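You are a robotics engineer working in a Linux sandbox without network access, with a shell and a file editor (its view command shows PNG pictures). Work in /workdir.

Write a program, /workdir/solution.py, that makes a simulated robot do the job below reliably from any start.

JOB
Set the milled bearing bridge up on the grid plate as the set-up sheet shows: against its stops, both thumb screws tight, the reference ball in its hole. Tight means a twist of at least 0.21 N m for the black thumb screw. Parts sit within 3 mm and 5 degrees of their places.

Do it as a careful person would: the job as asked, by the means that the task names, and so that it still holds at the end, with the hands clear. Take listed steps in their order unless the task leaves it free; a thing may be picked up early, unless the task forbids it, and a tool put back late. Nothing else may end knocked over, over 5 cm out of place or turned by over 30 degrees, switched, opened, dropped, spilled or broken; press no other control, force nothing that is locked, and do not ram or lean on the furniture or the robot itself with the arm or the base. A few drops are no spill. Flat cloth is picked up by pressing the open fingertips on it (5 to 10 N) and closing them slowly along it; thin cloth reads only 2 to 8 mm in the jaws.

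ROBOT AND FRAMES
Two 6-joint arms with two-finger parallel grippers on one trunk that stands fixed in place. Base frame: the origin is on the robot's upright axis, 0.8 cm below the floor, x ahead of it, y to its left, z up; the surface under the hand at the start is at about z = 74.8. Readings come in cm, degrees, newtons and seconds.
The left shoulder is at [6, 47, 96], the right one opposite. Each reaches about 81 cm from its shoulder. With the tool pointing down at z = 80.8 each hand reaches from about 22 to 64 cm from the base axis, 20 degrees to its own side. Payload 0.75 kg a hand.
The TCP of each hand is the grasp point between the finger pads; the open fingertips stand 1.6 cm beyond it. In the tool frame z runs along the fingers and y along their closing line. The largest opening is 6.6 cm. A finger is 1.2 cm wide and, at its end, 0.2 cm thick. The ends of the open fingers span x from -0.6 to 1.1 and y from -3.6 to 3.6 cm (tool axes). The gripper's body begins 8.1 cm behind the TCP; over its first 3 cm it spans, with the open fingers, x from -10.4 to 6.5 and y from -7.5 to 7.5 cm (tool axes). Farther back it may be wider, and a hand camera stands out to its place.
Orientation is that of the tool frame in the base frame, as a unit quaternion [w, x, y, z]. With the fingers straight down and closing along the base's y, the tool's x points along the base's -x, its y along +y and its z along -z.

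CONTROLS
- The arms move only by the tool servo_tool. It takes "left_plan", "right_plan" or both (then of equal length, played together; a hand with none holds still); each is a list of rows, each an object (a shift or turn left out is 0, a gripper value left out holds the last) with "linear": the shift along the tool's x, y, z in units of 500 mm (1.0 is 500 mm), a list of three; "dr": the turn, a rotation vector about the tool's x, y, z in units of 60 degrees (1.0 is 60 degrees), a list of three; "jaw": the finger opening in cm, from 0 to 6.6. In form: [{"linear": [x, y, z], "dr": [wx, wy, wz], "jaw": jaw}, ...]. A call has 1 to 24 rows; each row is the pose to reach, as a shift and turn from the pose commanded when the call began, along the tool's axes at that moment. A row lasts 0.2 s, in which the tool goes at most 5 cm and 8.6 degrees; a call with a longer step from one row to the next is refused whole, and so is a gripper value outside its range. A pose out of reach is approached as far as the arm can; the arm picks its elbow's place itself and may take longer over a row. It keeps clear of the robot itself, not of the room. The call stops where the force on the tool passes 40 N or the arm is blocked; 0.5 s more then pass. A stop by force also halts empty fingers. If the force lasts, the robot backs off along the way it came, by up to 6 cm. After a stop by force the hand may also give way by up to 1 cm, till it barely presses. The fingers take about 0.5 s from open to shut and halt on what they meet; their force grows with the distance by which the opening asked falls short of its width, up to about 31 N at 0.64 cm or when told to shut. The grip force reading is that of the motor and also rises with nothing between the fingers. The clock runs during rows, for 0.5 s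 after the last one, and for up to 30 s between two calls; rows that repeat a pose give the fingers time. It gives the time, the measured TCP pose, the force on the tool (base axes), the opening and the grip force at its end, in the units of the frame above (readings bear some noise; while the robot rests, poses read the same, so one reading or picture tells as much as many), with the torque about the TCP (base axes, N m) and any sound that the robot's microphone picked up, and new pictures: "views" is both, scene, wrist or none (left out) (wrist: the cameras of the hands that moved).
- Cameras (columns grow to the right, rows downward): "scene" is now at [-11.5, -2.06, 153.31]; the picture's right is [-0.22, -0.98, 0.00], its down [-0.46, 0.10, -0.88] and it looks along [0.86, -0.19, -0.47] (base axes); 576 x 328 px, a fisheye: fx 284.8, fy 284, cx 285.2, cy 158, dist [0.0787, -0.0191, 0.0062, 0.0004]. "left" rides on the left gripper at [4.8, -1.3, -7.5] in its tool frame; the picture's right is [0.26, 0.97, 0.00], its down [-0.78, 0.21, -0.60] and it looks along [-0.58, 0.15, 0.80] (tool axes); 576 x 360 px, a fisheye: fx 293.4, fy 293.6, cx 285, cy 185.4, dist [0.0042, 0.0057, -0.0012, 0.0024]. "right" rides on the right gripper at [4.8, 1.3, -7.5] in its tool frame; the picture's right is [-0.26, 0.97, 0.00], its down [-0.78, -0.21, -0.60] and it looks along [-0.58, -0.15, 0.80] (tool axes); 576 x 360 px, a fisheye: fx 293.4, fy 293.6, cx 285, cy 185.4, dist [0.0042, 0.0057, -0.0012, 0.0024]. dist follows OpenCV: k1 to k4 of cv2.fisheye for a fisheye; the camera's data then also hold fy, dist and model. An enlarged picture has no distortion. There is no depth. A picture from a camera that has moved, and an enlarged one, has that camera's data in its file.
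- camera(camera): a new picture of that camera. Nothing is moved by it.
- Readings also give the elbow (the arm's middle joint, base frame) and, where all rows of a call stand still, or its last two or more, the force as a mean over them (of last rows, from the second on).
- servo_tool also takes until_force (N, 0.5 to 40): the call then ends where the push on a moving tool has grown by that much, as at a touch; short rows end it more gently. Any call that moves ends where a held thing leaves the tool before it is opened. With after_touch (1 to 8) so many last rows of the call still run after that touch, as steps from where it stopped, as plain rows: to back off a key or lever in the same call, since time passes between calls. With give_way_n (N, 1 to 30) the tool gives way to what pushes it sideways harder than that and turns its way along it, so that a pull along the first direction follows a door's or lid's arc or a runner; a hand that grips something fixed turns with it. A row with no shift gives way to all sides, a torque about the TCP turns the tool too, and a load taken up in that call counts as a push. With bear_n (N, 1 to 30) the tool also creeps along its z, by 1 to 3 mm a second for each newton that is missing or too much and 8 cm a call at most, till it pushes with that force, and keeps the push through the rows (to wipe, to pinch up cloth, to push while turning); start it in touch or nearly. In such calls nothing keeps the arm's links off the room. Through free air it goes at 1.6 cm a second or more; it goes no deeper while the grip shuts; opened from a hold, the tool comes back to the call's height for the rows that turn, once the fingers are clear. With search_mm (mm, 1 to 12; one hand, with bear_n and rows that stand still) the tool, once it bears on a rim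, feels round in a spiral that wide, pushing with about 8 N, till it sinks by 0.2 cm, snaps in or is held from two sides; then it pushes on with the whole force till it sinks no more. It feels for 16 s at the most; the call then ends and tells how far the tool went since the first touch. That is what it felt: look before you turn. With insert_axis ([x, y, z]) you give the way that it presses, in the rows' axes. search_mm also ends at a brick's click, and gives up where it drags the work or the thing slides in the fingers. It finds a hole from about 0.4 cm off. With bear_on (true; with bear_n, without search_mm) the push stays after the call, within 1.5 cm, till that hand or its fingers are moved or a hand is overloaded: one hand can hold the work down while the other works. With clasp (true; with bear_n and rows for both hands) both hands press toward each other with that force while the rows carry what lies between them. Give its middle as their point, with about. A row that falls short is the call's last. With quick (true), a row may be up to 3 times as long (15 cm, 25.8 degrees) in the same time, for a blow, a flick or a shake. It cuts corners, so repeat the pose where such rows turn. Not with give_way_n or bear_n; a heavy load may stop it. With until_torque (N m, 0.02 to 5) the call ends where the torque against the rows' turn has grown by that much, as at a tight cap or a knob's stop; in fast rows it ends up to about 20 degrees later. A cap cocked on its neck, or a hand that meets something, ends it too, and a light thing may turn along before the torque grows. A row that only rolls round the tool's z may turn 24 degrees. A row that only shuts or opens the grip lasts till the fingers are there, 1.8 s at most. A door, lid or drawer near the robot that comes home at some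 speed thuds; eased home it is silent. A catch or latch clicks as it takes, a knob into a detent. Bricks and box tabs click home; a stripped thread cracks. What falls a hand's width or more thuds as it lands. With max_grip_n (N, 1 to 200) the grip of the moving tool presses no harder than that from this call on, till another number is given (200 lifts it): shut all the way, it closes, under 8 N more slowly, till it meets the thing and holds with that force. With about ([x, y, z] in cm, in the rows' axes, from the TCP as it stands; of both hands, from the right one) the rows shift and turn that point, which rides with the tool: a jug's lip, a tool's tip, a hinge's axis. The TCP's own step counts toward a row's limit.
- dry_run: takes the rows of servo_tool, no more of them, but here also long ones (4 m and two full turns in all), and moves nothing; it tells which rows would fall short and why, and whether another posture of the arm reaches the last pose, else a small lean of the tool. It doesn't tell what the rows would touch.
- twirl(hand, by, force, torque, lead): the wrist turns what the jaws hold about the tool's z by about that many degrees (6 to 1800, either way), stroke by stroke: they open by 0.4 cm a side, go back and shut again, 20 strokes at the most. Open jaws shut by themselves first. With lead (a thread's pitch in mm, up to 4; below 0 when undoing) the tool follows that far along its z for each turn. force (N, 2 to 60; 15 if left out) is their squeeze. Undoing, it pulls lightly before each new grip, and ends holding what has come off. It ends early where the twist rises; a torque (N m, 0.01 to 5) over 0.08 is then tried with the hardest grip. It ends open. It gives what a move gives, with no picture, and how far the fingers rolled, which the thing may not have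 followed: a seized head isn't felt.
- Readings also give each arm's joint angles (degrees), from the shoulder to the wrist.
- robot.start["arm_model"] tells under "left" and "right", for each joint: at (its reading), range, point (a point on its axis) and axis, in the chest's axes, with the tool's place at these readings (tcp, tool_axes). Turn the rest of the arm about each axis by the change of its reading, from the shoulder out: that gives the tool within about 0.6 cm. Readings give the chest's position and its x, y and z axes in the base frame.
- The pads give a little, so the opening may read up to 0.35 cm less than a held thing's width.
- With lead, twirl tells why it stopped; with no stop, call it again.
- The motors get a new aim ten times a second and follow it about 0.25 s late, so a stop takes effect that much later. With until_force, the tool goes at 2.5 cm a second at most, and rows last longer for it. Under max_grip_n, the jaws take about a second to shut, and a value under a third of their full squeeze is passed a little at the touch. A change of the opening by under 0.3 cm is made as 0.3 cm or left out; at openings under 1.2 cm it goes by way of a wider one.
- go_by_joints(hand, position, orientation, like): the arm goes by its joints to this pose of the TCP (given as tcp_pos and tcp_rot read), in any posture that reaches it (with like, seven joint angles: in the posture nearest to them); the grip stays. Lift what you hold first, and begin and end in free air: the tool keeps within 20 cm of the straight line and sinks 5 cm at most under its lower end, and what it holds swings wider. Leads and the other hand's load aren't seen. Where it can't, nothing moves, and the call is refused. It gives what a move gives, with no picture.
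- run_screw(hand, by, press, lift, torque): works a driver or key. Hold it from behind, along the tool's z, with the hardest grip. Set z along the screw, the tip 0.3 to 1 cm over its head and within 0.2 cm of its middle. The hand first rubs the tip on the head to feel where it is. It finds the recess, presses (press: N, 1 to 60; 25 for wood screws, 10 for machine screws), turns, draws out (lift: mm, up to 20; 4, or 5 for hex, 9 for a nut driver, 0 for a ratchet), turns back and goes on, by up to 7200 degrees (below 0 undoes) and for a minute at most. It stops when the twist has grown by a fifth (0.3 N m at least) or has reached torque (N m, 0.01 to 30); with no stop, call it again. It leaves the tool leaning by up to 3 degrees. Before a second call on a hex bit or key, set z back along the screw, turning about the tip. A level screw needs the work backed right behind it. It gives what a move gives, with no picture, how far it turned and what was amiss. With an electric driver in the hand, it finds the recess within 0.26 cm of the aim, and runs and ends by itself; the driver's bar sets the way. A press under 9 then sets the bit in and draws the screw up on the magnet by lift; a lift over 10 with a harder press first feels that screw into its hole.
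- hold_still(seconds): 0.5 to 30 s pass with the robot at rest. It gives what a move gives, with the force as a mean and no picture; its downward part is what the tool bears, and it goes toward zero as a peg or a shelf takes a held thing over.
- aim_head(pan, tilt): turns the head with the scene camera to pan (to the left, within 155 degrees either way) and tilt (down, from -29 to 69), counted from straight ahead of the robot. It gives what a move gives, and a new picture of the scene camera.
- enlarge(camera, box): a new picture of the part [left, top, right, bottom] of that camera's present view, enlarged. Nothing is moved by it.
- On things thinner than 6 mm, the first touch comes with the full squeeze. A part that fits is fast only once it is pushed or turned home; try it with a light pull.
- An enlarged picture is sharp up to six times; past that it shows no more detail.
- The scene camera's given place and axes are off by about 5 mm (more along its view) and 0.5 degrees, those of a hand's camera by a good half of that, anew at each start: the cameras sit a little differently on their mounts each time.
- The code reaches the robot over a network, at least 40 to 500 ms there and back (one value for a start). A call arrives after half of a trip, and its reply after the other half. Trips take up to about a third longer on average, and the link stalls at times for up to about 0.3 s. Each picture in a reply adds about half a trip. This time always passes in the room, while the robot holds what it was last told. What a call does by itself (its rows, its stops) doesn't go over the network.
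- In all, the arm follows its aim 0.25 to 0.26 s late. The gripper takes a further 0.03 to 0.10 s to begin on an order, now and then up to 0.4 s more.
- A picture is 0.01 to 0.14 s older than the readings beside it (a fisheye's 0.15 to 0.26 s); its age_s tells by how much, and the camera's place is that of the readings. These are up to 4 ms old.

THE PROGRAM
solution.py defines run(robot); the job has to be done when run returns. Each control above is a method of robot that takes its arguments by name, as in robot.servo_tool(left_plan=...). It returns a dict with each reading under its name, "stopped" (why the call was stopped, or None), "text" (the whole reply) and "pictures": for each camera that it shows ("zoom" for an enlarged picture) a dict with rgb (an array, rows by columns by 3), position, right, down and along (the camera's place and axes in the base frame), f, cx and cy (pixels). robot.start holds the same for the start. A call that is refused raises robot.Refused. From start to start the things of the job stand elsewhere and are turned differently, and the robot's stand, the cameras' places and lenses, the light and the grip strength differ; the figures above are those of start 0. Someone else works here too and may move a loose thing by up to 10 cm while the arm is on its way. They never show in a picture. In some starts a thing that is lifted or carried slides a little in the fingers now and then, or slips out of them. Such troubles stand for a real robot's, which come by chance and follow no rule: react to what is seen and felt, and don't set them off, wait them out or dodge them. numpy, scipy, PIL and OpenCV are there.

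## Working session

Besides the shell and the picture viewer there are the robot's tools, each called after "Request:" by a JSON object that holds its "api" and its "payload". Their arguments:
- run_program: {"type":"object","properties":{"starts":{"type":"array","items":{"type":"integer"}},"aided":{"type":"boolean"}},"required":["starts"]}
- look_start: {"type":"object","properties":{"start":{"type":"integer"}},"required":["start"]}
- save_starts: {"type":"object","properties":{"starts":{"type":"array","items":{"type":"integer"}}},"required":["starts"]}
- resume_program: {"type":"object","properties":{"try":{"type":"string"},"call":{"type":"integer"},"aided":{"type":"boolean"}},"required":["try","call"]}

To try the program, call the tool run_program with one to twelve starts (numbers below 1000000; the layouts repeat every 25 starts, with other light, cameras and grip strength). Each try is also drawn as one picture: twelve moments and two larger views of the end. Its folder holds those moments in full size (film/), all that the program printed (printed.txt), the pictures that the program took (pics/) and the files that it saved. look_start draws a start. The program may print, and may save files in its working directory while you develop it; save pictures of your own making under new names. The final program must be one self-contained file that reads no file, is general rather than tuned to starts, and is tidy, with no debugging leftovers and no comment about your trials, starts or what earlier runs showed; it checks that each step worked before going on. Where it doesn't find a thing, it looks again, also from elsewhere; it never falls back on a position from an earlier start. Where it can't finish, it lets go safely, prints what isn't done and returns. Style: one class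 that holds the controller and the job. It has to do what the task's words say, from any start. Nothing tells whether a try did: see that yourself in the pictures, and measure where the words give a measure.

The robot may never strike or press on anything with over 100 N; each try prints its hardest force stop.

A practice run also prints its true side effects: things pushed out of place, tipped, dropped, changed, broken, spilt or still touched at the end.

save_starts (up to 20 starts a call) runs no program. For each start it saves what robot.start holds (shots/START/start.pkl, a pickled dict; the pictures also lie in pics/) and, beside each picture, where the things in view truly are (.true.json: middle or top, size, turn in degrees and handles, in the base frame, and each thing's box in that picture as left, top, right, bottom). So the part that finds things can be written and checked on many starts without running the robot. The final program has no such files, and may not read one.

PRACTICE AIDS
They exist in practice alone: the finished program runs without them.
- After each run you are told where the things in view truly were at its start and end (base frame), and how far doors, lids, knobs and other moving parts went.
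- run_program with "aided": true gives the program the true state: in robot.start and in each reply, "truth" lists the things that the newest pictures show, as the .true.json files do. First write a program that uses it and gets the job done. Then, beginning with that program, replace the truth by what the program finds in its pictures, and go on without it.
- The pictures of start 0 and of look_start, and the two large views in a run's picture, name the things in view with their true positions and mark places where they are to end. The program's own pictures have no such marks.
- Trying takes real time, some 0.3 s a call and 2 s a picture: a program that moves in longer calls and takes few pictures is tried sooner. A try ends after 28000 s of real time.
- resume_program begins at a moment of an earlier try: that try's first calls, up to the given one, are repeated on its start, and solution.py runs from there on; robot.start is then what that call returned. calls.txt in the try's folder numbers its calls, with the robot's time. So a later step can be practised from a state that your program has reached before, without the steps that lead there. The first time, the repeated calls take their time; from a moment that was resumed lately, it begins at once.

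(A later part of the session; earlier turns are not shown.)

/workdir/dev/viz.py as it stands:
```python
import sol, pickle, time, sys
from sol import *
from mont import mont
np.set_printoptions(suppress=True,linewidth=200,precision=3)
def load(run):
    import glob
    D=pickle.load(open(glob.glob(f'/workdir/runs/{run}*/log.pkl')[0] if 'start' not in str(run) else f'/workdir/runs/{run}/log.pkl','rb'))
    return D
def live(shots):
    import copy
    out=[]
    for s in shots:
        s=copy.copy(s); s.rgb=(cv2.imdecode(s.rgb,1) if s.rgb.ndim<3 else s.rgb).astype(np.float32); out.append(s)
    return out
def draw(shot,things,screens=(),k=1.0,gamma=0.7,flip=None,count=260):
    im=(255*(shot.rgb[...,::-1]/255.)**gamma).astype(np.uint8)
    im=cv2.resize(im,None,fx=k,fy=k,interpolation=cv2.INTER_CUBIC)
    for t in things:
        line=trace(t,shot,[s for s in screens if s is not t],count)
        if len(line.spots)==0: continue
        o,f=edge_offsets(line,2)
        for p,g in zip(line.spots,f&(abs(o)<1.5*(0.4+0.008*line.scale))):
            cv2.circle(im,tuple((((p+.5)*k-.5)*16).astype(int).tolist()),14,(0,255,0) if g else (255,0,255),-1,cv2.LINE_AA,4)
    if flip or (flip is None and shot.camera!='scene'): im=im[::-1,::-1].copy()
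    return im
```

```bash
cd /workdir && cat dev/src/70_job.py
```

```text
    # ------------------------------------------------------------ planning

    def rate(self, arm, part, tools, balls):
        """What each pose of the tool costs: more near a joint's limit or an obstacle, and infinity beyond."""
        ease = np.minimum(comfort(self.joints(arm, tools)), comfort(self.joints(arm, raised(tools, 5))))
        room, reached = np.zeros(ease.shape), ease > STRAIN
        balls = np.broadcast_to(balls, ease.shape + balls.shape[-2:])
        room[reached] = clearance(self.bodies(part) + self.fences, tools[reached], balls[reached])
        effort = np.where(ease > 0, (1 - ease / 14).clip(0), 7 - ease)
        return np.where(room > 0.05, effort + (1.6 - 4 * room).clip(0), np.inf)

    def bench_places(self, part):
        spots = [spot for spot in np.array(list(product((-20, 0, 20), (-16,), (0,))))
                 if all(length((other.pose[:3, 3] - spot)[:2]) > 12 for other in self.parts
                        if other.pose is not None and other is not part)]
        return [frame(spot) @ pose for spot in spots for pose in rests(part.kind, BENCH, 30)]

    def spare_holes(self, part):
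        """Where a part can be plugged in for a while: in the plate's first row, or in an emptied hole of its rack."""
        if part.kind not in PLUGGED:
            return []
        poses = np.array([frame(hole + [0, 0, PLUGGED[part.kind]], rot("z", yaw)) for name, hole in HOLES.items()
                          if name[1] == "1" for yaw in range(0, 1 if part.kind in ROUND else 360, 15)]
                         + [other.home for other in self.parts if other.home is not None
                            and other.kind in RACKED and part.kind in RACKED])
        others = self.bodies(part)[len(self.fixed):]
        return list(poses[distance_to(others, at(poses, part.shape.skin)).min(1) > 0.4])

    def route(self, part):
        """The first leg of the easiest way to the part's goal, with the whole way's cost (infinite if there is none).

        Where no hand can take it there at once, it is set down on the way and taken again. A clamp may
        be left swung aside over the bridge, as its screw then pulls it into line.
        """
        def rated(pose, arms, grips):
            tools = alike(part.kind, pose)[:, None] @ np.array([grip.pose for grip in grips])
            balls = np.array([grip.balls for grip in grips])
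            return np.concatenate([self.rate(arm, part, tools, balls).min(0) for arm in arms])

        swings = [0, -15, 15, -25, 25, -35, 35] if part.kind == "clamp" else [0]
        carriers = [arm for arm in self.arms if arm.load is part]
        ways = self.hands(), part.grips
        first = (carriers, [grip_at(inverse(part.in_hand), carriers[0].gap, 0)]) if carriers else ways
        effort = np.array([3 + grip.cost for _, grip in product(*ways)])
        start = 0 if carriers else rated(part.pose, *ways) + effort
        stations, costs, legs = [], [], []
        for more, enough in ((lambda _: part.goal @ frame(R=rot("z", swings)), 8),
                             (self.spare_holes, 22), (self.bench_places, np.inf)):
            for pose in more(part):
                stations.append(pose)
                costs.append(rated(pose, *ways))
                legs.append(rated(pose, *first) if carriers else costs[-1])
            to_go = np.full(len(stations), np.inf)
            to_go[:len(swings)] = [5 + abs(swing) / 10 if swing else 0 for swing in swings]
            for _ in range(3):
                to_go = np.minimum(to_go, (costs + effort + (costs + to_go[:, None]).min(0)).min(1))
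            total = start + np.array(legs) + to_go[:, None]
            if total.min() < enough:
                break
        station, way = np.unravel_index(total.argmin(), total.shape)
        arm, grip = list(product(*first))[way]
        return Record(cost=total.min(), part=part, arm=arm, grip=grip, place=stations[station])

    def pinch(self, part):
        """Any arm and grip at all that can lift a part from where it has fallen; None if there are none."""
        turns = np.array([pointing(heading, tilt) @ rot("z", roll) for heading, tilt, roll
                          in product(range(0, 360, 15), (10, 28, 42, 54), range(-80, 81, 20))])
        choices = []
        for arm, piece, along, reach in product(self.hands(), part.shape.solids, (0, -0.4, 0.4), (0.25, 0.8)):
            size, widths = np.ptp(piece.corners, axis=0), np.ptp(turns[:, :, 1] @ at(part.pose, piece.corners).T, axis=1)
            point = piece.middle + along * size * (size == size.max())
            tools = frame(at(part.pose, point), turns) @ frame([0, 0, reach] - TIPS)
            for k in np.flatnonzero((widths < widths.min() + 0.5) & (comfort(self.joints(arm, tools)) > STRAIN)):
                skew = widths[k] - widths.min()
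                grip = grip_at(inverse(part.pose) @ tools[k], widths.min(), 2 * skew + 5 * abs(along) - reach, skew + 0.6)
                if clearance([part], tools[k], grip.balls) > 0.1:
                    choices.append((self.rate(arm, part, tools[[k]], grip.balls)[0] + grip.cost, arm, grip))
        cost, *choice = min(choices, key=lambda entry: entry[0], default=[np.inf])
        return choice if cost < np.inf else None

    def stance(self, arm, part, pose, grip, balls):
        """Of the part's poses that are alike, the one that the hand holds most easily with this grip."""
        poses = alike(part.kind, pose)
        tools = poses @ grip
        twist = np.abs(self.joints(arm, tools)[:, [3, 5]]).sum(1)
        return poses[np.argmin(np.minimum(self.rate(arm, part, tools, balls), 9) + twist / 300)]

    def stroke(self, part):
        """The arm and grip that turn a screw farthest at one go, and the headings that they pass, clockwise."""
        choices = []
        for arm, grip in product(self.hands(), [grip for grip in grips_for(part.kind) if grip.cost < 1.9]):
            headings = bearing(part.goal[:3, 3] - arm.root[:3, 3]) + np.arange(70, -71, -7)
            cost = self.rate(arm, part, part.goal @ frame(R=rot("z", headings)) @ grip.pose, grip.balls)
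            choices += [(cost[first:first + count].max() + grip.cost + 25 / count, arm, grip, headings[first:first + count])
                        for count in range(3, 12) for first in range(len(headings) - count + 1)]
        cost, *choice = min(choices, key=lambda entry: entry[0] + abs(entry[3].mean() - bearing(-entry[1].root[:3, 3])) / 500)
        if cost == np.inf:
            raise RuntimeError("no hand can turn the screw")
        return choice

    def haul(self, arm, pose, edge):
        """Tool poses that drag the slab by a corner from under this edge, and whether they lead to open bench.

        Where the fingertips only just get onto the corner, they draw it out a little, to get on better next time.
        """
        deck, balls = [body(DECK, arm.root @ frame(-arm.shoulder))], hand_balls(0)
        headings = bearing(edge[:3, 0]) + np.arange(-70, 71, 5)
        ways = rot("z", headings)[:, None, :, 0] * np.arange(2, 25, 2)[:, None]
        room = distance_to([self.fixed[0], *self.fixed[2:]], ways[:, :, None] + at(pose, SLAB.skin), 1.5).min(2)
        ends = pose[:3, 3] + ways
        merit = (distance_to(deck, ends + 5 * UP, 7.5) + 4 * np.minimum.accumulate(room, 1)
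                 - (length(ways) + length(ends)) / 15)
        way = ways.reshape(-1, 3)[merit.argmax()]
        corner = SLAB.corners[np.argmax(at(pose, SLAB.corners) @ (edge[:3, 0] + UP))]
        turns = np.array([pointing(heading, tilt) @ rot("z", roll) for heading, tilt, roll
                          in product(headings, range(-52, -15, 4), self.rolls)])
        for inset, part in [(1.4, 1), (1.1, 1)] + [(inset, 0.3) for inset in np.arange(1.4, 0.15, -0.1)]:
            points = at(pose, corner - inset * np.sign(corner) * [1, 1, 0]) + np.linspace(0, part * way, 9)
            tools = frame(points, turns[:, None]) @ frame(-self.tip)
            q = self.joints(arm, tools)
            spare = np.min([comfort(q) / 20, clearance(self.bodies(None) + self.fences[:1], tools, balls) - 0.6,
                            clearance([body(DECK)], frame(arm.shoulder) @ forward(q), balls),
                            clearance(deck, tools, balls)], (0, 2))
            if spare.max() > 0:
                return tools[spare.argmax()], part == 1
        return None, False

    # ------------------------------------------------------------ handling the parts

    def straddle(self, arm, part, grip):
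        """Brings the open fingers down round a part, after a close look at it."""
        T, arm.wide = part.pose @ grip.pose, grip.opening
        above = max(at(part.pose, part.shape.corners)[:, 2].max() - at(T, grip.balls[:, :3])[:, 2].min(), 0)
        self.travel(arm, raised(T, above + 1.5), arm.wide)
        self.spot(arm, part, 0.35)
        T = part.pose @ grip.pose
        self.settle(arm, raised(T, above + 0.35), TIPS, 0.06 if arm.wide == OPEN else 0.25)
        self.sink(arm, T[2, 3], short=np.clip(above / 2, 0.3, 0.5))

    def take(self, arm, part, grip):
        """Grips the part and lifts it out. One that leans in its hole is set upright first, as it would jam."""
        arm.fix = np.eye(4)
        part.pose = self.stance(arm, part, part.pose, grip.pose, grip.balls)
        self.straddle(arm, part, grip)
        self.jaws(arm, 0)
        pose, part.pose, T = part.pose, None, self.tool(arm)
        if abs(arm.gap + 0.15 - grip.width) > 0.4:
            raise RuntimeError(f"the fingers closed to {arm.gap:.1f} cm on the {part.kind}")
        arm.load, part.in_hand = part, inverse(T) @ pose
        if 4 < lean(pose) < 33:
            foot = at(pose, -0.8 * UP)
            T = nudge(np.r_[foot, lean(pose) * unit(np.cross(pose[:3, 2], UP))]) @ frame(-foot) @ T
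        try:
            self.glide(arm, T, raised(T, 1.5 - part.shape.corners[:, 2].min()), pace=0.4)
        except RuntimeError:
            arm.load = None
            raise

    def release(self, arm, pose):
        """Opens the fingers and lifts them off the part, which stays at that pose."""
        part, arm.load = arm.load, None
        part.pose = pose
        self.jaws(arm, arm.wide)
        self.glide(arm, raised(self.tool(arm), 3.0))

    def carry(self, arm, part, place, offset):
        """Carries the held part to that offset from the place and measures how it sits in the fingers.

        Gives the tool's pose for the part at the place.
        """
        place = self.stance(arm, part, place, inverse(part.in_hand), hand_balls(arm.wide))
        T = frame(offset) @ place @ inverse(part.in_hand)
        behind = 4.5 * unit(T[:3, 2] * [1, 1, 0]) if part.kind == "screw" else np.zeros(3)
        self.travel(arm, frame(-behind) @ T)
        if arm.gap < 0.6:
            raise RuntimeError(f"the {part.kind} has left the fingers")
        self.check_grid(arm)
        self.spot_in_hand(arm, part)
        T = place @ inverse(part.in_hand)
        if comfort(self.joints(arm, T)) < 2 * STRAIN or clearance(self.bodies(part), T, hand_balls(arm.gap)) < -0.2:
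            raise RuntimeError(f"the {part.kind} has slid too far in the fingers")
        return T

    def enter(self, arm, T):
        """Dips the held part's tip into the hole whose rim it meets when the tool is at T."""
        tip, q = at(arm.load.in_hand, arm.load.shape.corners[:, 2].min() * UP), self.joints(arm, T)
        way = at(self.tool(arm, q + SHOULDER), tip) - at(self.tool(arm, q), tip)
        ahead, across = 0.16 * np.cross(T[:3, 1], UP), 0.16 * T[:3, 1]

        def depth():
            return at(T, tip)[2] - at(self.tool(arm), tip)[2]

        for aside in (0, -ahead, across, -across, ahead):
            self.settle(arm, frame(0.5 * way / way[2] - 0.1 * UP + aside) @ T, tip, 0.1, way=way)
            for wanted in (0.55, 0.85):
                self.dip(arm, (depth() - wanted) / way[2])
                if arm.wrench[2] > 4.5:
                    break
                if depth() >= 0.3:
                    return
        raise RuntimeError(f"the {arm.load.kind} did not enter its hole")

    def put(self, arm, part, place):
        """Brings the held part to the place, sets it in and looks whether it is there."""
        final = np.allclose(place, part.goal)
        if final and part.kind == "bridge":
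            T = self.carry(arm, part, place, [0.4, -0.4, 3.4])
            self.settle(arm, frame([0.4, -0.4, 2.35]) @ T, part.in_hand[:3, 3], 0.15)
            self.sink(arm, T[2, 3] + 0.5)
            self.lay_against_stops(arm, part)
        elif final and part.kind == "screw":
            place = raised(place, THREAD)
            self.lead_through(arm, self.carry(arm, part, place, 6.2 * UP), self.clamp_of(part))
        elif part.kind in PLUGGED and lean(place) < 1:
            depth = -part.shape.corners[:, 2].min() - PLUGGED[part.kind]
            T = self.carry(arm, part, place, (depth + 1.4) * UP)
            self.enter(arm, raised(T, depth))
            if part.kind not in RACKED:         # the others slide home by their own weight, where a push may jam them
                self.sink(arm, T[2, 3] - 0.1, 3)
        else:
            self.sink(arm, self.carry(arm, part, place, 1.8 * UP)[2, 3] - 0.1, 1)
        self.release(arm, place)
        self.spot(arm, part, 0.12)
        if final and part.kind == "bridge":
            self.review([part])

    def lay_down(self, arm):
        """Lays the held part on the bench as it sits in the fingers. It has to be looked for afterwards."""
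        part, balls = arm.load, hand_balls(arm.wide)
        tools = np.array([frame(place[:3, 3], pointing(heading, tilt)) for place in self.bench_places(part)[::4]
                          for heading in range(0, 360, 20) for tilt in range(-30, 51, 10)])
        tools[:, 2, 3] += BENCH - at(tools @ part.in_hand, part.shape.corners)[..., 2].min(1)
        T = tools[np.argmin(self.rate(arm, part, tools, balls) + at(tools @ part.in_hand, [part.shape.middle])[:, 0, 2])]
        self.travel(arm, raised(T, 2))
        self.sink(arm, T[2, 3], short=2)
        part.last = T @ part.in_hand
        self.release(arm, None)

    def drag(self, arm, start, end):
        """Sets the shut fingertips down at the tool's pose start, and draws them to the end, pressing down."""
        back = -unit(start[:3, 2] * [1, 1, 0])
        self.travel(arm, frame(2.5 * back + 7 * UP) @ start, 0)
        self.glide(arm, frame(1.5 * back + 1.5 * UP) @ start, raised(start, 0.4), pace=0.4)
        path = self.line(arm, self.tool(arm), start, end, pace=0.4)
        self.play(arm, [(aim, 0) for aim in self.aims(arm, path)[1:] + yielding(path, -7 * UP)])
        self.glide(arm, frame(back + 2 * UP) @ end)

    def uncover(self, part):
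        """Drags the bridge from under the robot's deck if the fingertips can get at it. Tells whether they did."""
        part.pose = None
        for arm, edge in [(arm, edge) for arm in self.hands() for edge in self.deck_edges(arm)]:
            arm.fix = np.eye(4)
            for _ in range(4):
                pose = self.peek(arm, edge)
                tools, clear = (None, False) if pose is None else self.haul(arm, pose, edge)
                if tools is None:
                    break
                self.drag(arm, tools[0], tools[-1])
                if clear:
                    part.last = tools[-1] @ inverse(tools[0]) @ pose
                    return True
                edge = edge @ frame([0, at(inverse(edge), tools[-1][:3, 3])[1], 0])
        return False

    def lay_against_stops(self, arm, part):
        """Lays the held bridge on its supports so that it just leans on the pins, which a firm push would tilt."""
        T = frame([-0.03, 0.04, 0]) @ part.goal @ inverse(part.in_hand)
        for attempt in range(8):
            self.settle(arm, raised(T, 0.3), part.in_hand[:3, 3], 0.08, 0.5)
            self.sink(arm, T[2, 3], 2)
            if np.abs(stop_gaps(part.goal, self.tool(arm) @ part.in_hand) + 0.03).max() < 0.07 + 0.01 * attempt:
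                return

    def clamp_of(self, screw):
        return min((part for part in self.parts if part.kind == "clamp"),
                   key=lambda part: length(part.goal[:3, 3] - screw.goal[:3, 3]))

    def lead_through(self, arm, T, clamp):
        """Leads the held screw through its clamp, and on to the tool's pose T at the start of the thread."""
        seen = self.look_at(arm, clamp, clamp.pose, [0.12, 0.12, 0.15, 1.5, 1.5, 3], pivot_of(clamp))
        clamp.pose = clamp.pose if seen is None else seen
        aside = at(clamp.pose, [3, 0, 4.2]) - at(clamp.goal, [3, 0, 4.2])
        self.enter(arm, frame(aside + 4.2 * UP) @ T)
        self.sink(arm, T[2, 3] + 2.9)
        self.glide(arm, raised(T, 2.2), raised(T, 1.5), pace=0.3)
        clamp.pose = clamp.goal
        self.sink(arm, T[2, 3] - 0.1, 2)

    def tighten(self, part):
        """Runs a thumb screw down till it withstands the twist, then pulls it up and tries it twice more.

        Tells whether it took the thread at all.
        """
        arm, grip, headings = self.stroke(part)
        part.pose = frame(part.pose[:3, 3], rot("z", headings[0]))
        self.straddle(arm, part, grip)
        height, advance = part.pose[2, 3], PITCH * np.ptp(headings) / 360

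        def arc(heading, jaw, push=0):
            swing = wrap(heading - bearing((self.tool(arm) @ inverse(grip.pose))[:3, 0]))
            turns = rot("z", np.linspace(heading - swing, heading, int(abs(swing) / 7.2) + 2)[1:])
            path = self.joints(arm, frame([*part.goal[:2, 3], height], turns) @ grip.pose)
            return [(aim, jaw) for aim in aims_along(arm.q, path)[1:] + yielding(path, -push * UP)]

        limits, twists = [TWIST, 2 * TWIST, 2 * TWIST] * 2 + [TWIST], []
        for count in range(int(1.6 * THREAD / advance) + len(limits)):
            self.play(arm, [(arm.aim, 0)])
            stopped = self.play(arm, arc(headings[-1], 0, 2 * (count < 3)), until_torque=limits[0])
            twists.append(arm.wrench[5])
            if stopped:
                self.jaws(arm, arm.wide)
                self.steady(arm)
            friction = min(np.median(twists), 0.12)
            if stopped or twists[-1] - friction > TWIST or limits[0] > TWIST:
                limits.pop(0)
            if not limits:
                break
            height = max(height - advance, part.goal[2, 3])
            self.play(arm, [(arm.aim, arm.wide)] + arc(headings[0], arm.wide))
        arm.load = part
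        self.release(arm, frame([*part.goal[:2, 3], height]))
        self.spot(arm, part, 0.12)
        proud = part.pose[2, 3] > part.goal[2, 3] + 0.3
        if proud != bool(limits):
            raise RuntimeError("the screw did not come tight on its clamp")
        return not proud

    def recover(self):
        """Brings the hands clear after a setback. What is still held stays in the fingers."""
        for arm in self.arms:
            if arm.load and arm.gap < 0.6:
                arm.load.last, arm.load = self.tool(arm), None
            if not arm.parked:
                if not arm.load:
                    self.jaws(arm, arm.wide)
                self.rise(arm)
                self.steady(arm)

    # ------------------------------------------------------------ the job

    def in_place(self, part):
        off = inverse(part.goal) @ part.pose
        if part.kind == "bridge":
            return np.abs(stop_gaps(part.goal, part.pose) + 0.03).max() < 0.17 and abs(off[2, 3]) < 0.25 and lean(off) < 2.5
        rise = THREAD + 0.3 if part.kind == "screw" else 0.3
        return (length(off[:2, 3]) < 0.4 and -0.4 < off[2, 3] < rise and lean(off) < 5
                and (part.kind in ROUND or abs(bearing(off[:3, 0])) < 42))

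    def advance(self, spare):
        """Takes one of these like parts a leg nearer to their goal, one that has left its holder first.

        One that has no way there is laid on the open bench. Tells whether anything could be done.
        """
        held = [arm.load for arm in self.arms if arm.load]
        known = [part for part in spare if part.pose is not None]
        strays = [part for part in known if part.pose is not part.home]
        for parts in [held] if held else [strays, known]:
            leg = min(map(self.route, parts), key=lambda leg: leg.cost, default=None)
            if leg and leg.cost < np.inf:
                leg.grip.cost += 0.7        # stays if the leg fails, so that another grip is tried next
                if not held:
                    self.take(leg.arm, leg.part, leg.grip)
                self.put(leg.arm, leg.part, leg.place)
                leg.grip.cost -= 0.7
                return True
        if held:
            self.lay_down(leg.arm)
            return True
        for part in strays:
            choice = self.pinch(part)
            if choice:
                self.take(choice[0], part, choice[1])
                self.lay_down(choice[0])
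                return True
            part.last, part.pose = part.pose, None
        return spare[0].kind == "bridge" and self.uncover(spare[0])

    def step(self, kind, goal):
        """Does one step of the sheet, and goes on trying till a part of that kind is seen at the goal."""
        spare = [part for part in self.parts if part.kind == kind and not part.done]
        for part in spare:
            part.goal = goal
        dead_ends, problem = 0, f"the {kind} does not stay in its place"
        for _ in range(16):
            try:
                missing = [part for part in spare if part.pose is None]
                if missing and not any(arm.load for arm in self.arms):
                    self.find(missing)
                for part in spare:
                    if part.pose is not None and self.in_place(part) and (kind != "screw" or self.tighten(part)):
                        part.done = True
                        return
                dead_ends += not self.advance(spare)
            except RuntimeError as trouble:
                problem = trouble
                self.recover()
            if dead_ends > 2:
                raise RuntimeError(f"no {kind} was found that a hand can bring to its place")
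        raise RuntimeError(problem)

    def prepare(self):
        """Finds the plate and the parts, and learns the arms."""
        self.find_plate()
        for arm in self.arms:
            self.learn_arm(arm)
        if not self.hands():
            raise RuntimeError("neither hand's camera found the plate")
        self.find(self.parts)
        for part in self.parts:
            part.home = part.pose
        for kinds in (RACKED, ("clamp",), ("screw",)):
            poses = [part.pose for part in self.parts if part.kind in kinds and part.pose is not None]
            self.fixed += [holder(kinds[0], poses)] if poses else []

    def withdraw(self):
        """Lays down what is still held and takes both hands clear."""
        for arm in self.arms:
            if arm.load:
                self.lay_down(arm)
        for arm in self.arms:
            self.park(arm)

    def run(self):
        steps = list(SHEET)
        try:
            self.prepare()
            for kind, _, goal in SHEET:
                self.step(kind, goal)
                steps.pop(0)
        except RuntimeError as trouble:
            print(f"Stopped: {trouble}.")
        try:
            self.withdraw()
        except RuntimeError as trouble:
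            print(f"The hands are not clear: {trouble}.")
        for kind, where, _ in steps:
            print(f"Not done: the {kind} at {where}.")
        if not steps:
            print("The bridge is set up as the sheet shows.")


def run(robot):
    SetUp(robot).run()
```

```bash
cd /workdir && cat dev/harness.py; ls runs | tail -20
```

```text
# ================= development harness
import pickle, time, traceback, copy, builtins
np.set_printoptions(suppress=True, linewidth=220, precision=2)
LINES=[]
def say(*a): LINES.append(' '.join(str(x) for x in a))
class Logged:
    def __init__(s, robot, n0=0): s.robot=robot; s.start=robot.start; s.Refused=robot.Refused; s.log=[]; s.n=n0; s.last=dict(robot.start); s.wait={}
    def __getattr__(s, name):
        def f(**kw):
            t=time.time(); s.n+=1; r=getattr(s.robot,name)(**kw); s.last.update(r); w=s.wait.setdefault(name,[0,0]); w[0]+=1; w[1]=round(w[1]+time.time()-t,1)
            s.log.append(dict(name=name,kw=kw,r={k:v for k,v in r.items() if k!='pictures'},n=s.n))
            extra=[l for l in r['text'].split('\n') if not l.startswith(('time_s','left_','right_','chest','head pan','left joints','right joints','stops so far'))]
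            if (extra and name=='servo_tool') or r['stopped']: say('   !!#%d'%s.n,name,str(r['stopped'])[:70],[x for x in extra if not x.startswith('stop')])
            return r
        return f
KEEP=[]
def keep(tag,job,**kw):
    def small(v):
        if isinstance(v,(list,tuple)): return [small(x) for x in v]
        if hasattr(v,'rgb'):
            v=copy.copy(v); v.rgb=cv2.imencode('.jpg',v.rgb.astype(np.uint8),[1,97])[1]; v.__dict__.pop('cache',None); return v
        if hasattr(v,'pose') and hasattr(v,'shape'): return body(v.shape,v.pose.copy())
        return copy.deepcopy(v)
    KEEP.append(dict(tag=tag,n=job.robot.n,**{k:small(v) for k,v in kw.items()}))
def checkpoint(job,name):
    d={k:v for k,v in job.__dict__.items() if k!='robot'}
    pickle.dump((job.robot.n,d),open('cp_%s.pkl'%name,'wb')); say('CHECKPOINT',name,'call',job.robot.n,'t',job.robot.last['time_s'])
def restore(robot,path):
    n,d=pickle.load(open(path,'rb')); job=object.__new__(Dev); job.__dict__.update(d); job.robot=Logged(robot,n); job.note(robot.start); JOB.append(job)
    for p in job.parts: p.shape,p.grips=SHAPES[p.kind],grips_for(p.kind)
    return job
def dump(job):
    say(job.robot.wait,'cpu %.0f'%time.process_time())
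    pickle.dump(dict(log=job.robot.log,keep=KEEP,state={k:v for k,v in job.__dict__.items() if k!='robot'}),open('log.pkl','wb')); open('trace.txt','w').write('\n'.join(LINES)+'\n')
JOB=[]; TAG=['']
_fit_body=fit_body
def fit_body(thing,shots,doubt,screens=(),pivot=None):
    f=_fit_body(thing,shots,doubt,screens,pivot)
    if TAG[0]:
        kind=[k for k in SHAPES if SHAPES[k] is thing.shape][0]; m=thing.shape.middle
        say('   fit[%d]'%len(KEEP),TAG[0],kind,'pose',f.pose[:3,3],'d',at(f.pose,m)-at(thing.pose,m),turn_vector(f.pose[:3,:3]@thing.pose[:3,:3].T).round(1),'merit %.2f'%f.merit)
        keep(TAG[0],JOB[0],shots=shots,kind=kind,prior=thing.pose,pose=f.pose,doubt=doubt,screens=list(screens),pivot=pivot,merit=f.merit)
    return f
class Dev(SetUp):
    def st(s,arm,*a): say('  #%d'%s.robot.n,*a,'gap',arm.gap,'F',(s.base[:3,:3]@arm.wrench[:3]).round(0))
    def spot(s,arm,part,*a): TAG[0]='spot'; super().spot(arm,part,*a)
    def spot_in_hand(s,arm,part): TAG[0]='hand'; super().spot_in_hand(arm,part)
    def candidates(s,shot,part,count):
        TAG[0]='find' if part.last is not None else ''; t=time.process_time(); got=super().candidates(shot,part,count)
        if got: say('  #%d found'%s.robot.n,shot.camera,part.kind,'%.0fs'%(time.process_time()-t),*[six(g).round(1) for g in got])
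        return got
    def confirm(s,part,shot): TAG[0]='confirm'; super().confirm(part,shot)
    def review(s,parts):
        TAG[0]='review'
        for p in parts:
            if p.kind=='bridge': say('   gaps hand',stop_gaps(p.goal,p.pose))
        super().review(parts)
    def lay_down(s,arm): say('#%d LAY DOWN'%s.robot.n); super().lay_down(arm)
    def check_grid(s,arm):
        T=s.tool(arm); shot=super().check_grid(arm); m=match_grid(shot,*dark_spots(shot),shot.pose,(4,2))
        say('   grid',m and (int(m.used.sum()),round(float(m.error),2)),'shift',s.tool(arm)[:3,3]-T[:3,3]); return shot
    def dip(s,arm,angle):
        T=s.tool(arm); super().dip(arm,angle); s.st(arm,'dip %.2f'%angle,s.tool(arm)[:3,3]-T[:3,3],'tip',at(s.tool(arm)@arm.load.in_hand,arm.load.shape.corners[:,2].min()*UP))
    def settle(s,arm,T,point,*a,**kw):
        misses=[]; g=s.glide
        def glide(*b,**k): g(*b,**k); m=at(T,point)-at(s.tool(arm),point); y=unit(T[:2,1]); misses.append(np.array([y@m[:2],y[1]*m[0]-y[0]*m[1],m[2]]))
        s.glide=glide
        try: super().settle(arm,T,point,*a,**kw)
        finally: del s.glide; s.st(arm,'settle',*misses,'turn',turn_vector(T[:3,:3]@s.tool(arm)[:3,:3].T).round(1),'q',arm.q.round(0))
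    def sink(s,arm,height,*a,**k):
        T=s.tool(arm)
        try: super().sink(arm,height,*a,**k)
        finally: s.st(arm,'sink',s.tool(arm)[:3,3]-[*T[:2,3],height])
    def jaws(s,arm,jaw,**k):
        T=s.tool(arm); super().jaws(arm,jaw,**k); s.st(arm,'jaws',round(jaw,1),s.tool(arm)[:3,3]-T[:3,3])
    def take(s,a,part,g):
        say('#%d TAKE'%s.robot.n,part.kind,a.name,'tilt %.0f width %.1f cost %.1f'%(np.degrees(np.arccos(-g.pose[2,2])),g.width,g.cost),six(part.pose).round(1)); super().take(a,part,g)
    def put(s,a,part,P): say('#%d PUT'%s.robot.n,part.kind,six(P).round(1)); super().put(a,part,P)
    def lay_against_stops(s,a,part): super().lay_against_stops(a,part); say('   gaps held',stop_gaps(part.goal,s.tool(a)@part.in_hand))
    def in_place(s,part):
        r=super().in_place(part)
        if part.kind=='bridge' and part.pose[2,3]>0: say('   gaps seen',stop_gaps(part.goal,part.pose),r)
        return r
    def stroke(s,part): a,g,h=super().stroke(part); say('#%d TURN'%s.robot.n,a.name,h[[0,-1]],'tilt %.0f'%np.degrees(np.arccos(-g.pose[2,2]))); return a,g,h
    def play(s,arm,rows,**k):
        T=s.tool(arm); r=super().play(arm,rows,**k)
        if 'until_torque' in k:
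            tr=[t for t in s.robot.last.get('truth',[]) if 'screw' in t['name']]; tr=sorted(tr,key=lambda t:length(t['centre']-arm.told[:3,3]))[:1]
            say('    #%d stroke'%s.robot.n,round(k['until_torque'],2),r,'turned %.0f'%turn_vector(s.tool(arm)[:3,:3]@T[:3,:3].T)[2],arm.wrench[3:],s.robot.last[arm.name+'_finger_force'],[(t['yaw'],t['centre'][2]) for t in tr])
        return r
    def recover(s): say('#%d TROUBLE'%s.robot.n,traceback.format_exc().split('\n')[-2]); super().recover()
def steps(job,first,last=12):
    try:
        if first<0: job.prepare(); say('plate',six(inverse(job.base)),[len(a.views) for a in job.arms]); checkpoint(job,'p')
        for k in range(max(first,0),last):
            job.step(SHEET[k][0],SHEET[k][2]); checkpoint(job,k)
    except Exception: print(traceback.format_exc()[-900:])
    dump(job)
031_start224
031_start225
037_start41
037_start5
037_start502
037_start574
038_start574
039_start5
040_start41
041_start502
042_start41
042_start5
042_start502
042_start530
042_start555
042_start574
043_start41
043_start5
043_start502
043_start574
```

```bash
cd /workdir && for s in 5 41 502 574; do echo "=== $s"; grep -v "found\|grid" runs/043_start$s/trace.txt | cut -c1-330; done
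```

```text
=== 5
CHECKPOINT p call 37 t 79.8
#39 PEEK 7s (array([ 21.25, -20.38, -95.36]), np.float64(1.2)) [([12.1, -53.7, 75.9], -132.0)]
  DRAG [ 17.92 -50.86  75.18] [ 22.16 -45.81  75.19] tilt 40 [ -8.  25. 140.  -7.  57. -93.]
  #42 on [-0.08  0.1   0.41] gap 0.0 F [-1.  2. -1.]
  #44 end [ 0.    0.01 -0.3 ] gap 0.0 F [ 1. -3. -1.]
[([12.1, -53.7, 75.9], -132.0)]
#49 PEEK 7s (array([ 21.27, -20.36, -95.36]), np.float64(1.2)) [([12.1, -53.7, 75.9], -132.0)]
  DRAG [ 17.87 -50.85  75.4 ] [ 22.11 -45.79  75.41] tilt 40 [ -9.  25. 139.  -7.  57.  -3.]
   !!#51 servo_tool None ["right hand out of reach, approached as far as the arm can: row 21 (row 21: the arm would meet the robot's body; short by 0.6 cm and 0.0 degrees)"]
  #51 on [-0.54  0.75  1.  ] gap 0.0 F [-2.  3.  4.]
  #53 end [-0.3   0.57  0.09] gap 0.0 F [-2.  3. -4.]
[([12.1, -53.7, 75.9], -132.0)]
#57 PEEK 7s (array([ 25.56, -16.95, 172.64]), np.float64(1.2)) [([12.1, -53.7, 75.9], -132.0)]
  DRAG [ 17.91 -50.96  75.18] [ 22.15 -45.9   75.19] tilt 40 [ -8.  25. 140.  -7.  57. -93.]
  #61 on [-0.33  0.48  0.89] gap 0.0 F [ 2. -3.  1.]
  #63 end [-0.31  0.45  0.1 ] gap 0.0 F [ 4. -4. -0.]
[([12.1, -53.7, 75.9], -132.0)]
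#68 PEEK 7s (array([ 25.54, -16.96, 172.64]), np.float64(1.2)) [([12.1, -53.7, 75.9], -132.0)]
  DRAG [ 17.87 -50.92  75.4 ] [ 22.11 -45.86  75.41] tilt 40 [ -9.  25. 139.  -7.  57.  -3.]
   !!#70 servo_tool None ["right hand out of reach, approached as far as the arm can: row 24 (row 24: the arm would meet the robot's body; short by 0.4 cm and 0.0 degrees)"]
   !!#72 servo_tool None ["right hand out of reach, approached as far as the arm can: row 1 (row 1: the arm would meet the robot's body; short by 0.6 cm and 0.0 degrees)"]
  #73 on [-0.48  0.61  0.84] gap 0.0 F [ 0.  0. -4.]
  #75 end [ 0.01  0.05 -0.32] gap 0.0 F [ 2. -3. -1.]
[([12.1, -53.7, 75.9], -132.0)]
#79 PEEK 7s None [([12.1, -53.7, 75.9], -132.0)]
#82 PEEK 7s (array([ 25.35, -17.22, 174.63]), np.float64(0.2)) [([12.1, -53.7, 75.9], -132.0)]
  DRAG [ 10.04 -60.34  75.15] [ 10.04 -65.14  75.14] tilt 52 [-86.  34. 129.   7.  69.  93.]
  #85 on [0.1  0.05 0.4 ] gap 0.0 F [-0. -0.  0.]
  #87 end [ 0.14  0.04 -0.37] gap 0.0 F [ 1.  1. -1.]
[([12.1, -53.7, 75.9], -132.0)]
#92 PEEK 7s (array([ 25.18, -17.33, 174.63]), np.float64(0.0)) [([12.1, -53.7, 75.9], -132.0)]
#94 PEEK 7s None [([12.1, -53.7, 75.9], -132.0)]
{'go_by_joints': [5, 12.1], 'aim_head': [2, 7.1], 'enlarge': [21, 38.4], 'servo_tool': [48, 327.8], 'camera': [18, 17.2]} cpu 122
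=== 41
CHECKPOINT p call 36 t 77.7
#38 PEEK 6s (array([  26.08,  -13.62, -164.7 ]), np.float64(1.0)) [([13.7, -54.6, 75.9], -110.0)]
  DRAG [ 17.72 -50.04  75.5 ] [ 21.32 -43.81  75.51] tilt 40 [ -8.  24. 140.  -5.  56.  88.]
  #41 on [-0.07  0.22  0.44] gap 0.0 F [-2.  4. -0.]
  #43 end [ 0.02  0.01 -0.2 ] gap 0.0 F [ 2. -2.  2.]
[([13.7, -54.6, 75.9], -110.0)]
#48 PEEK 7s (array([ 23.17, -18.6 , -76.7 ]), np.float64(1.0)) [([13.7, -54.6, 75.9], -110.0)]
  DRAG [ 17.75 -49.78  75.72] [ 21.88 -43.88  75.73] tilt 40 [-12.  24. 139.  -0.  57.   0.]
   !!#50 servo_tool None ["right hand out of reach, approached as far as the arm can: row 21 (row 21: the arm would meet the robot's body; short by 0.3 cm and 0.0 degrees)"]
  #50 on [-0.34  0.74  0.94] gap 0.0 F [-1.  4.  5.]
  #53 end [-0.13  0.42 -0.  ] gap 0.0 F [ 5. -5.  0.]
[([13.7, -54.6, 75.9], -110.0)]
#57 PEEK 7s (array([ 23.18, -18.59, -76.7 ]), np.float64(1.0)) [([13.7, -54.6, 75.9], -110.0)]
  DRAG [ 17.7 -50.1  75.5] [ 21.83 -44.2   75.51] tilt 40 [ -8.  24. 140.  -5.  56.  88.]
  #60 on [-0.23  0.45  0.74] gap 0.0 F [ 0. -0.  4.]
  #63 end [-0.09  0.31 -0.03] gap 0.0 F [ 0. -2. -1.]
[([13.7, -54.6, 75.9], -110.0)]
#68 PEEK 7s (array([ 23.14, -18.38, -76.7 ]), np.float64(1.2)) [([13.7, -54.6, 75.9], -110.0)]
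  DRAG [ 17.69 -50.02  75.72] [ 21.82 -44.13  75.73] tilt 40 [-10.  24. 140.  -3.  57.  -1.]
   !!#70 servo_tool None ["right hand out of reach, approached as far as the arm can: row 23 (row 23: the arm would meet the robot's body; short by 0.3 cm and 0.0 degrees)"]
  #71 on [-0.36  0.86  0.93] gap 0.0 F [-1.  2.  0.]
  #74 end [-0.36  0.7   0.21] gap 0.0 F [ 2. -1. -2.]
[([13.7, -54.6, 75.9], -110.0)]
#78 PEEK 7s None [([13.7, -54.6, 75.9], -110.0)]
#81 PEEK 7s (array([  26.39,  -13.74, -166.7 ]), np.float64(2.0)) [([13.7, -54.6, 75.9], -110.0)]
  DRAG [ 13.31 -60.88  75.49] [ 12.09 -74.83  75.46] tilt 36 [-77.  23. 137.  14.  56. -81.]
  #85 on [-0.26  0.77  0.94] gap 0.0 F [ 4.  4. -5.]
  #88 end [-0.43  0.46  0.05] gap 0.0 F [-3. -2. -1.]
[([13.7, -54.6, 75.9], -110.0)]
#93 PEEK 7s (array([  26.24,  -13.28, -160.7 ]), np.float64(0.8)) [([13.7, -54.6, 75.9], -110.0)]
  DRAG [ 17.71 -49.73  75.72] [ 20.76 -43.21  75.74] tilt 40 [ -9.  24. 140.  -2.  57.  -0.]
  #96 on [-0.42  0.78  0.91] gap 0.0 F [ 0.  1. -2.]
  #99 end [-0.35  0.77  0.22] gap 0.0 F [ 1. -1.  0.]
[([13.7, -54.6, 75.9], -110.0)]
#103 PEEK 7s (array([ 23.15, -18.61, -76.7 ]), np.float64(1.0)) [([13.7, -54.6, 75.9], -110.0)]
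  DRAG [ 17.7  -50.06  75.5 ] [ 21.83 -44.16  75.51] tilt 40 [ -8.  24. 140.  -5.  56.  88.]
  #107 on [-0.33  0.73  0.96] gap 0.0 F [-0. -0. -1.]
  #110 end [-0.26  0.56  0.2 ] gap 0.0 F [ 4. -5. -0.]
[([13.7, -54.6, 75.9], -110.0)]
#115 PEEK 8s (array([ 23.22, -18.56, -76.7 ]), np.float64(1.0)) [([13.7, -54.6, 75.9], -110.0)]
  DRAG [ 17.75 -49.84  75.72] [ 21.88 -43.94  75.73] tilt 40 [-12.  24. 139.  -1.  57.   0.]
  #118 on [-0.41  0.7   0.89] gap 0.0 F [-0.  2.  0.]
  #120 end [-0.28  0.67  0.19] gap 0.0 F [ 2. -3.  3.]
[([13.7, -54.6, 75.9], -110.0)]
#124 PEEK 7s (array([  26.1 ,  -13.37, -164.7 ]), np.float64(1.2)) [([13.7, -54.6, 75.9], -110.0)]
  DRAG [ 17.8  -50.26  75.5 ] [ 27.94 -28.51  75.54] tilt 40 [ -9.  24. 140.  -5.  57.  88.]
  #128 on [-0.47  0.84  0.97] gap 0.0 F [-3.  4.  1.]
  #132 end [-0.05  0.69 -0.05] gap 0.0 F [-1. -0. -3.]
[([13.7, -54.6, 75.9], -110.0)]
{'go_by_joints': [3, 9.9], 'aim_head': [2, 6.9], 'enlarge': [22, 38.3], 'servo_tool': [81, 508.3], 'camera': [26, 23.0]} cpu 135
=== 502
CHECKPOINT p call 37 t 80.5
#39 PEEK 7s None []
#41 PEEK 6s None []
#44 PEEK 6s (array([  27.95,  -15.59, -146.8 ]), np.float64(2.4)) [([8.2, -55.9, 75.7], -94.0)]
  DRAG [ 10.53 -61.58  75.39] [ 10.53 -73.58  75.38] tilt 52 [-106.   33.  135.   27.   66.  -83.]
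  #47 on [0.15 0.05 0.35] gap 0.0 F [ 1.  0. -1.]
  #50 end [-0.07 -0.28 -0.59] gap 0.0 F [ 2. -0. -3.]
[([8.2, -55.9, 75.7], -94.0)]
#55 PEEK 6s None [([8.2, -55.9, 75.7], -94.0)]
#57 PEEK 6s None [([8.2, -55.9, 75.7], -94.0)]
#60 PEEK 6s (array([  27.95,  -15.59, -146.8 ]), np.float64(2.4)) [([8.2, -55.9, 75.7], -94.0)]
  DRAG [ 11.11 -61.55  75.66] [ 11.11 -73.55  75.65] tilt 44 [-101.   27.  138.   25.   60.    9.]
  #62 on [0.1  0.13 0.4 ] gap 0.0 F [ 2.  1. -1.]
  #65 end [-0.33 -0.34 -0.12] gap 0.0 F [-7. -5. 12.]
[([8.5, -66.8, 75.7], -97.0)]
{'go_by_joints': [3, 3.5], 'aim_head': [2, 3.3], 'enlarge': [19, 22.6], 'servo_tool': [31, 90.2], 'camera': [12, 11.0]} cpu 70
=== 574
   !!#49 servo_tool None ["right hand out of reach, approached as far as the arm can: row 20 (row 20: the arm would meet the robot's body; short by 0.6 cm and 1.0 degrees)"]
CHECKPOINT p call 51 t 137.2
#54 PEEK 7s (array([ 18.15, -19.34, -89.83]), np.float64(2.0)) [([13.9, -50.1, 75.6], -127.0)]
  DRAG [ 18.02 -46.26  75.37] [ 30.88 -30.94  75.35] tilt 36 [  3.  22. 143.  -2.  51. -84.]
  #58 on [0.3  0.54 1.63] gap 0.0 F [-3.  1.  1.]
  #62 end [ 0.6  -0.1   0.45] gap 0.0 F [-1.  1. -2.]
[([13.9, -50.1, 75.6], -127.0)]
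#67 PEEK 6s (array([ 18.15, -19.34, -89.83]), np.float64(2.0)) [([13.9, -50.1, 75.6], -127.0)]
  DRAG [ 17.56 -46.26  75.59] [ 30.42 -30.94  75.56] tilt 40 [  2.  25. 140.  -2.  54.   6.]
   !!#70 servo_tool None ["right hand out of reach, approached as far as the arm can: row 1 (row 1: the arm would meet the robot's body; short by 0.4 cm and 0.0 degrees)"]
  #70 on [0.1  0.82 1.97] gap 0.0 F [-3.  3.  5.]
  #74 end [ 0.58 -0.04  0.54] gap 0.0 F [ 3. -2.  0.]
[([13.9, -50.1, 75.6], -127.0)]
{'go_by_joints': [3, 3.3], 'aim_head': [2, 3.2], 'enlarge': [14, 17.2], 'servo_tool': [40, 93.9], 'camera': [17, 15.1]} cpu 60
```

```bash
cd /workdir && cat dev/lay.py | head -30; for s in 039_start5 040_start41 038_start574; do echo "=== $s"; grep -v "found\|grid" runs/$s/trace.txt | cut -c1-230 | head -30; done; grep -l "out of reach" runs/*/trace.txt | wc -l; ls runs/*/trace.txt | wc -l;  grep -c "out of reach" runs/*/trace.txt | grep -v ":0"
```

```text
from viz import *
import json
def true_things(n):
    import glob
    if n>=100: 
        t=load(f'017_start{n}')['log'][0]['r']['truth']; return t['things'] if isinstance(t,dict) else t
    return json.load(open(f'/workdir/shots/{n}/pics/000_scene.true.json'))['things']
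def true_plate(n):
    T=true_things(n); b=[t for t in T if t['name']=='reference ball'][0]
    loc={'reference ball':[(-21.3,1.35)],'yellow clamp':[(23.6,.28),(23.6,5.7)],'black thumb screw':[(35.0,.28),(35.0,5.7)]}
    P=frame(R=rot('z',b['yaw'])); P[:3,3]=np.r_[b['centre'][:2],b['foot_top_z'][1]]-at(P,[-21.3,1.35,5.65])
    A=[];B=[]
    for t in T:
        if t['name'] in loc:
            c=np.array(loc[t['name']]); l=at(inverse(P),t['centre'])[:2]; A.append(c[length(c-l).argmin()]); B.append(t['centre'][:2])
    A=np.array(A)@[1,1j];B=np.array(B)@[1,1j]; r=((B-B.mean())*np.conj(A-A.mean())).sum(); r/=abs(r); o=B.mean()-r*A.mean()
    return frame([o.real,o.imag,P[2,3]],rot('z',np.degrees(np.angle(r))))
def true_bridge(n):
  for n in (n%25,n%25+25):
    if n>44: break
    b=[t for t in true_things(n) if 'bridge' in t['name']]
    if b: return inverse(true_plate(n))@frame(np.r_[b[0]['centre'][:2],b[0]['foot_top_z'][0]],rot('z',b[0]['yaw']))
def start(n): return pickle.load(open(f'/workdir/shots/{n}/start.pkl','rb'))
ALL=list(range(45))+[100,103,106,107,111,115,112,118,119,113]
if __name__=='__main__':
    for n in ALL:
        P=true_plate(n); B=true_bridge(n)
        if length(P[:2,3]-[57.5,-2])>5.5: print(n,P[:3,3].round(1),bearing(P[:3,0]).round(1),'bridge',None if B is None else (six(B)[[0,1,5]].round(1),'boss at',at(P@B,[2,0,0]).round(1)))
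=== 039_start5
23 -38 [ 15.46  19.32 127.02  10.95  78.71   8.34] 1.4
23 -52 [ -9.81  18.44 128.82  -7.25  78.36  -5.78] 1.4
14 -67 [-77.27  22.71 120.54   8.91  82.02   7.33] 1.4
2 -67 [-97.06  21.9  122.13  -5.21  81.72  -4.54] 1.4
6.3 [  4.    10.     8.22   0.15   1.2   -5.04 -35.  ] [ 18.8 -50.7  75.1  29.  -35.9  75.2]
6.23 [  5.     8.     8.22   0.15   1.2   -5.04 -35.  ] [ 18.8 -50.7  75.1  26.3 -34.3  75.2]
5.63 [  5.     5.     8.22   0.15   1.2   -5.04 -35.  ] [ 18.8 -50.7  75.1  23.4 -33.3  75.2]
  #57 down [-0.17  0.21  0.17] gap 0.0 F [-5.  8. 14.]
  #59 drag [ 0.06  0.06 -0.33] gap 0.0 F [ 1. -2. -1.]
  #61 drag [ 0.14  0.02 -0.41] gap 0.0 F [ 4. -3. -1.]
  #63 drag [ 0.21  0.02 -0.41] gap 0.0 F [ 0.  1. -1.]
{'servo_tool': [12, 67.3], 'camera': [10, 9.6], 'enlarge': [5, 4.2]} cpu 3
=== 040_start41
23 -38 [ 15.16  19.27 126.3   11.78  78.71  10.27] 1.4
23 -52 [-10.01  18.45 128.02  -6.3   78.36  -4.01] 1.4
14 -67 [-77.16  22.71 119.84  10.04  81.9    9.46] 1.4
2 -67 [-96.9   21.81 121.54  -4.02  81.62  -2.52] 1.4
8.37 [   5.     10.     13.45    0.7     1.2  -123.49  -45.  ] [ 14.1 -61.7  75.4   4.3 -76.7  75.4]
8.37 [   5.     10.     13.45    0.7     1.2  -123.49  -45.  ] [ 14.1 -61.7  75.4   7.  -78.2  75.3]
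8.37 [   5.     10.     13.45    0.7     1.2  -123.49  -45.  ] [ 14.1 -61.7  75.4  -0.3 -72.4  75.4]
  #63 down [0.27 0.12 0.07] gap 0.0 F [7. 2. 2.]
  #65 drag [ 0.01 -0.23 -0.45] gap 0.0 F [-2. -1. -0.]
  #67 drag [-0.08 -0.23 -0.6 ] gap 0.0 F [-2. -1. -2.]
  #69 drag [-0.1  -0.18 -0.75] gap 0.0 F [ 1.  0. -1.]
{'servo_tool': [12, 65.0], 'camera': [10, 9.1], 'enlarge': [5, 4.0]} cpu 4
=== 038_start574
23 -38 [ 16.73  20.11 125.96   8.    77.34  14.21] 1.4
23 -52 [ -8.48  19.08 127.95 -10.16  77.     0.15] 1.4
14 -67 [-76.16  23.06 120.13   5.85  80.47  13.09] 1.4
2 -67 [-96.06  22.22 121.77  -8.36  80.17   1.22] 1.4
8.29 [  4.    10.     9.15   1.2    1.2    3.66 -35.  ] [ 19.2 -45.9  75.2  29.8 -31.4  75.2]
8.09 [  4.     9.     9.15   1.2    1.2    3.66 -35.  ] [ 19.2 -45.9  75.2  27.1 -29.8  75.2]
7.49 [  4.     6.     9.15   1.2    1.2    3.66 -35.  ] [ 19.2 -45.9  75.2  24.2 -28.7  75.2]
  #63 down [-0.01  0.12  0.06] gap 0.0 F [1. 0. 3.]
  #65 drag [ 0.55 -0.05 -0.02] gap 0.0 F [ 6. -0. 12.]
  #67 drag [ 0.56  0.01 -0.04] gap 0.0 F [ 7. -2. 11.]
  #69 drag [ 0.63  0.07 -0.07] gap 0.0 F [ 3.  2. 13.]
{'servo_tool': [12, 28.5], 'camera': [10, 8.3], 'enlarge': [5, 3.3]} cpu 3
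5
72
runs/042_start502/trace.txt:2
runs/042_start574/trace.txt:1
runs/043_start41/trace.txt:2
runs/043_start5/trace.txt:3
runs/043_start574/trace.txt:2
```

```bash
cd /workdir && cat > /tmp/sk.py <<'E'
import json,glob,numpy as np,os
for d in sorted(glob.glob('shots/*'),key=lambda p:int(os.path.basename(p))):
    T={}
    for f in glob.glob(d+'/**/*.true.json',recursive=True):
        j=json.load(open(f))
        for t in (j if isinstance(j,list) else j.get('things',j.get('truth',[]))): T[t['name']]=t
    b=[t for n,t in T.items() if 'bridge' in n]; p=[t for n,t in T.items() if 'plate' in n]
    if p and (not b or b[0]['centre'][0]<27): print(os.path.basename(d),'plate',p[0]['centre'],p[0].get('yaw'),'bridge',b and (b[0]['centre'],b[0].get('yaw')))
E
python3 /tmp/sk.py | head -60
```

```text
(no output)
```

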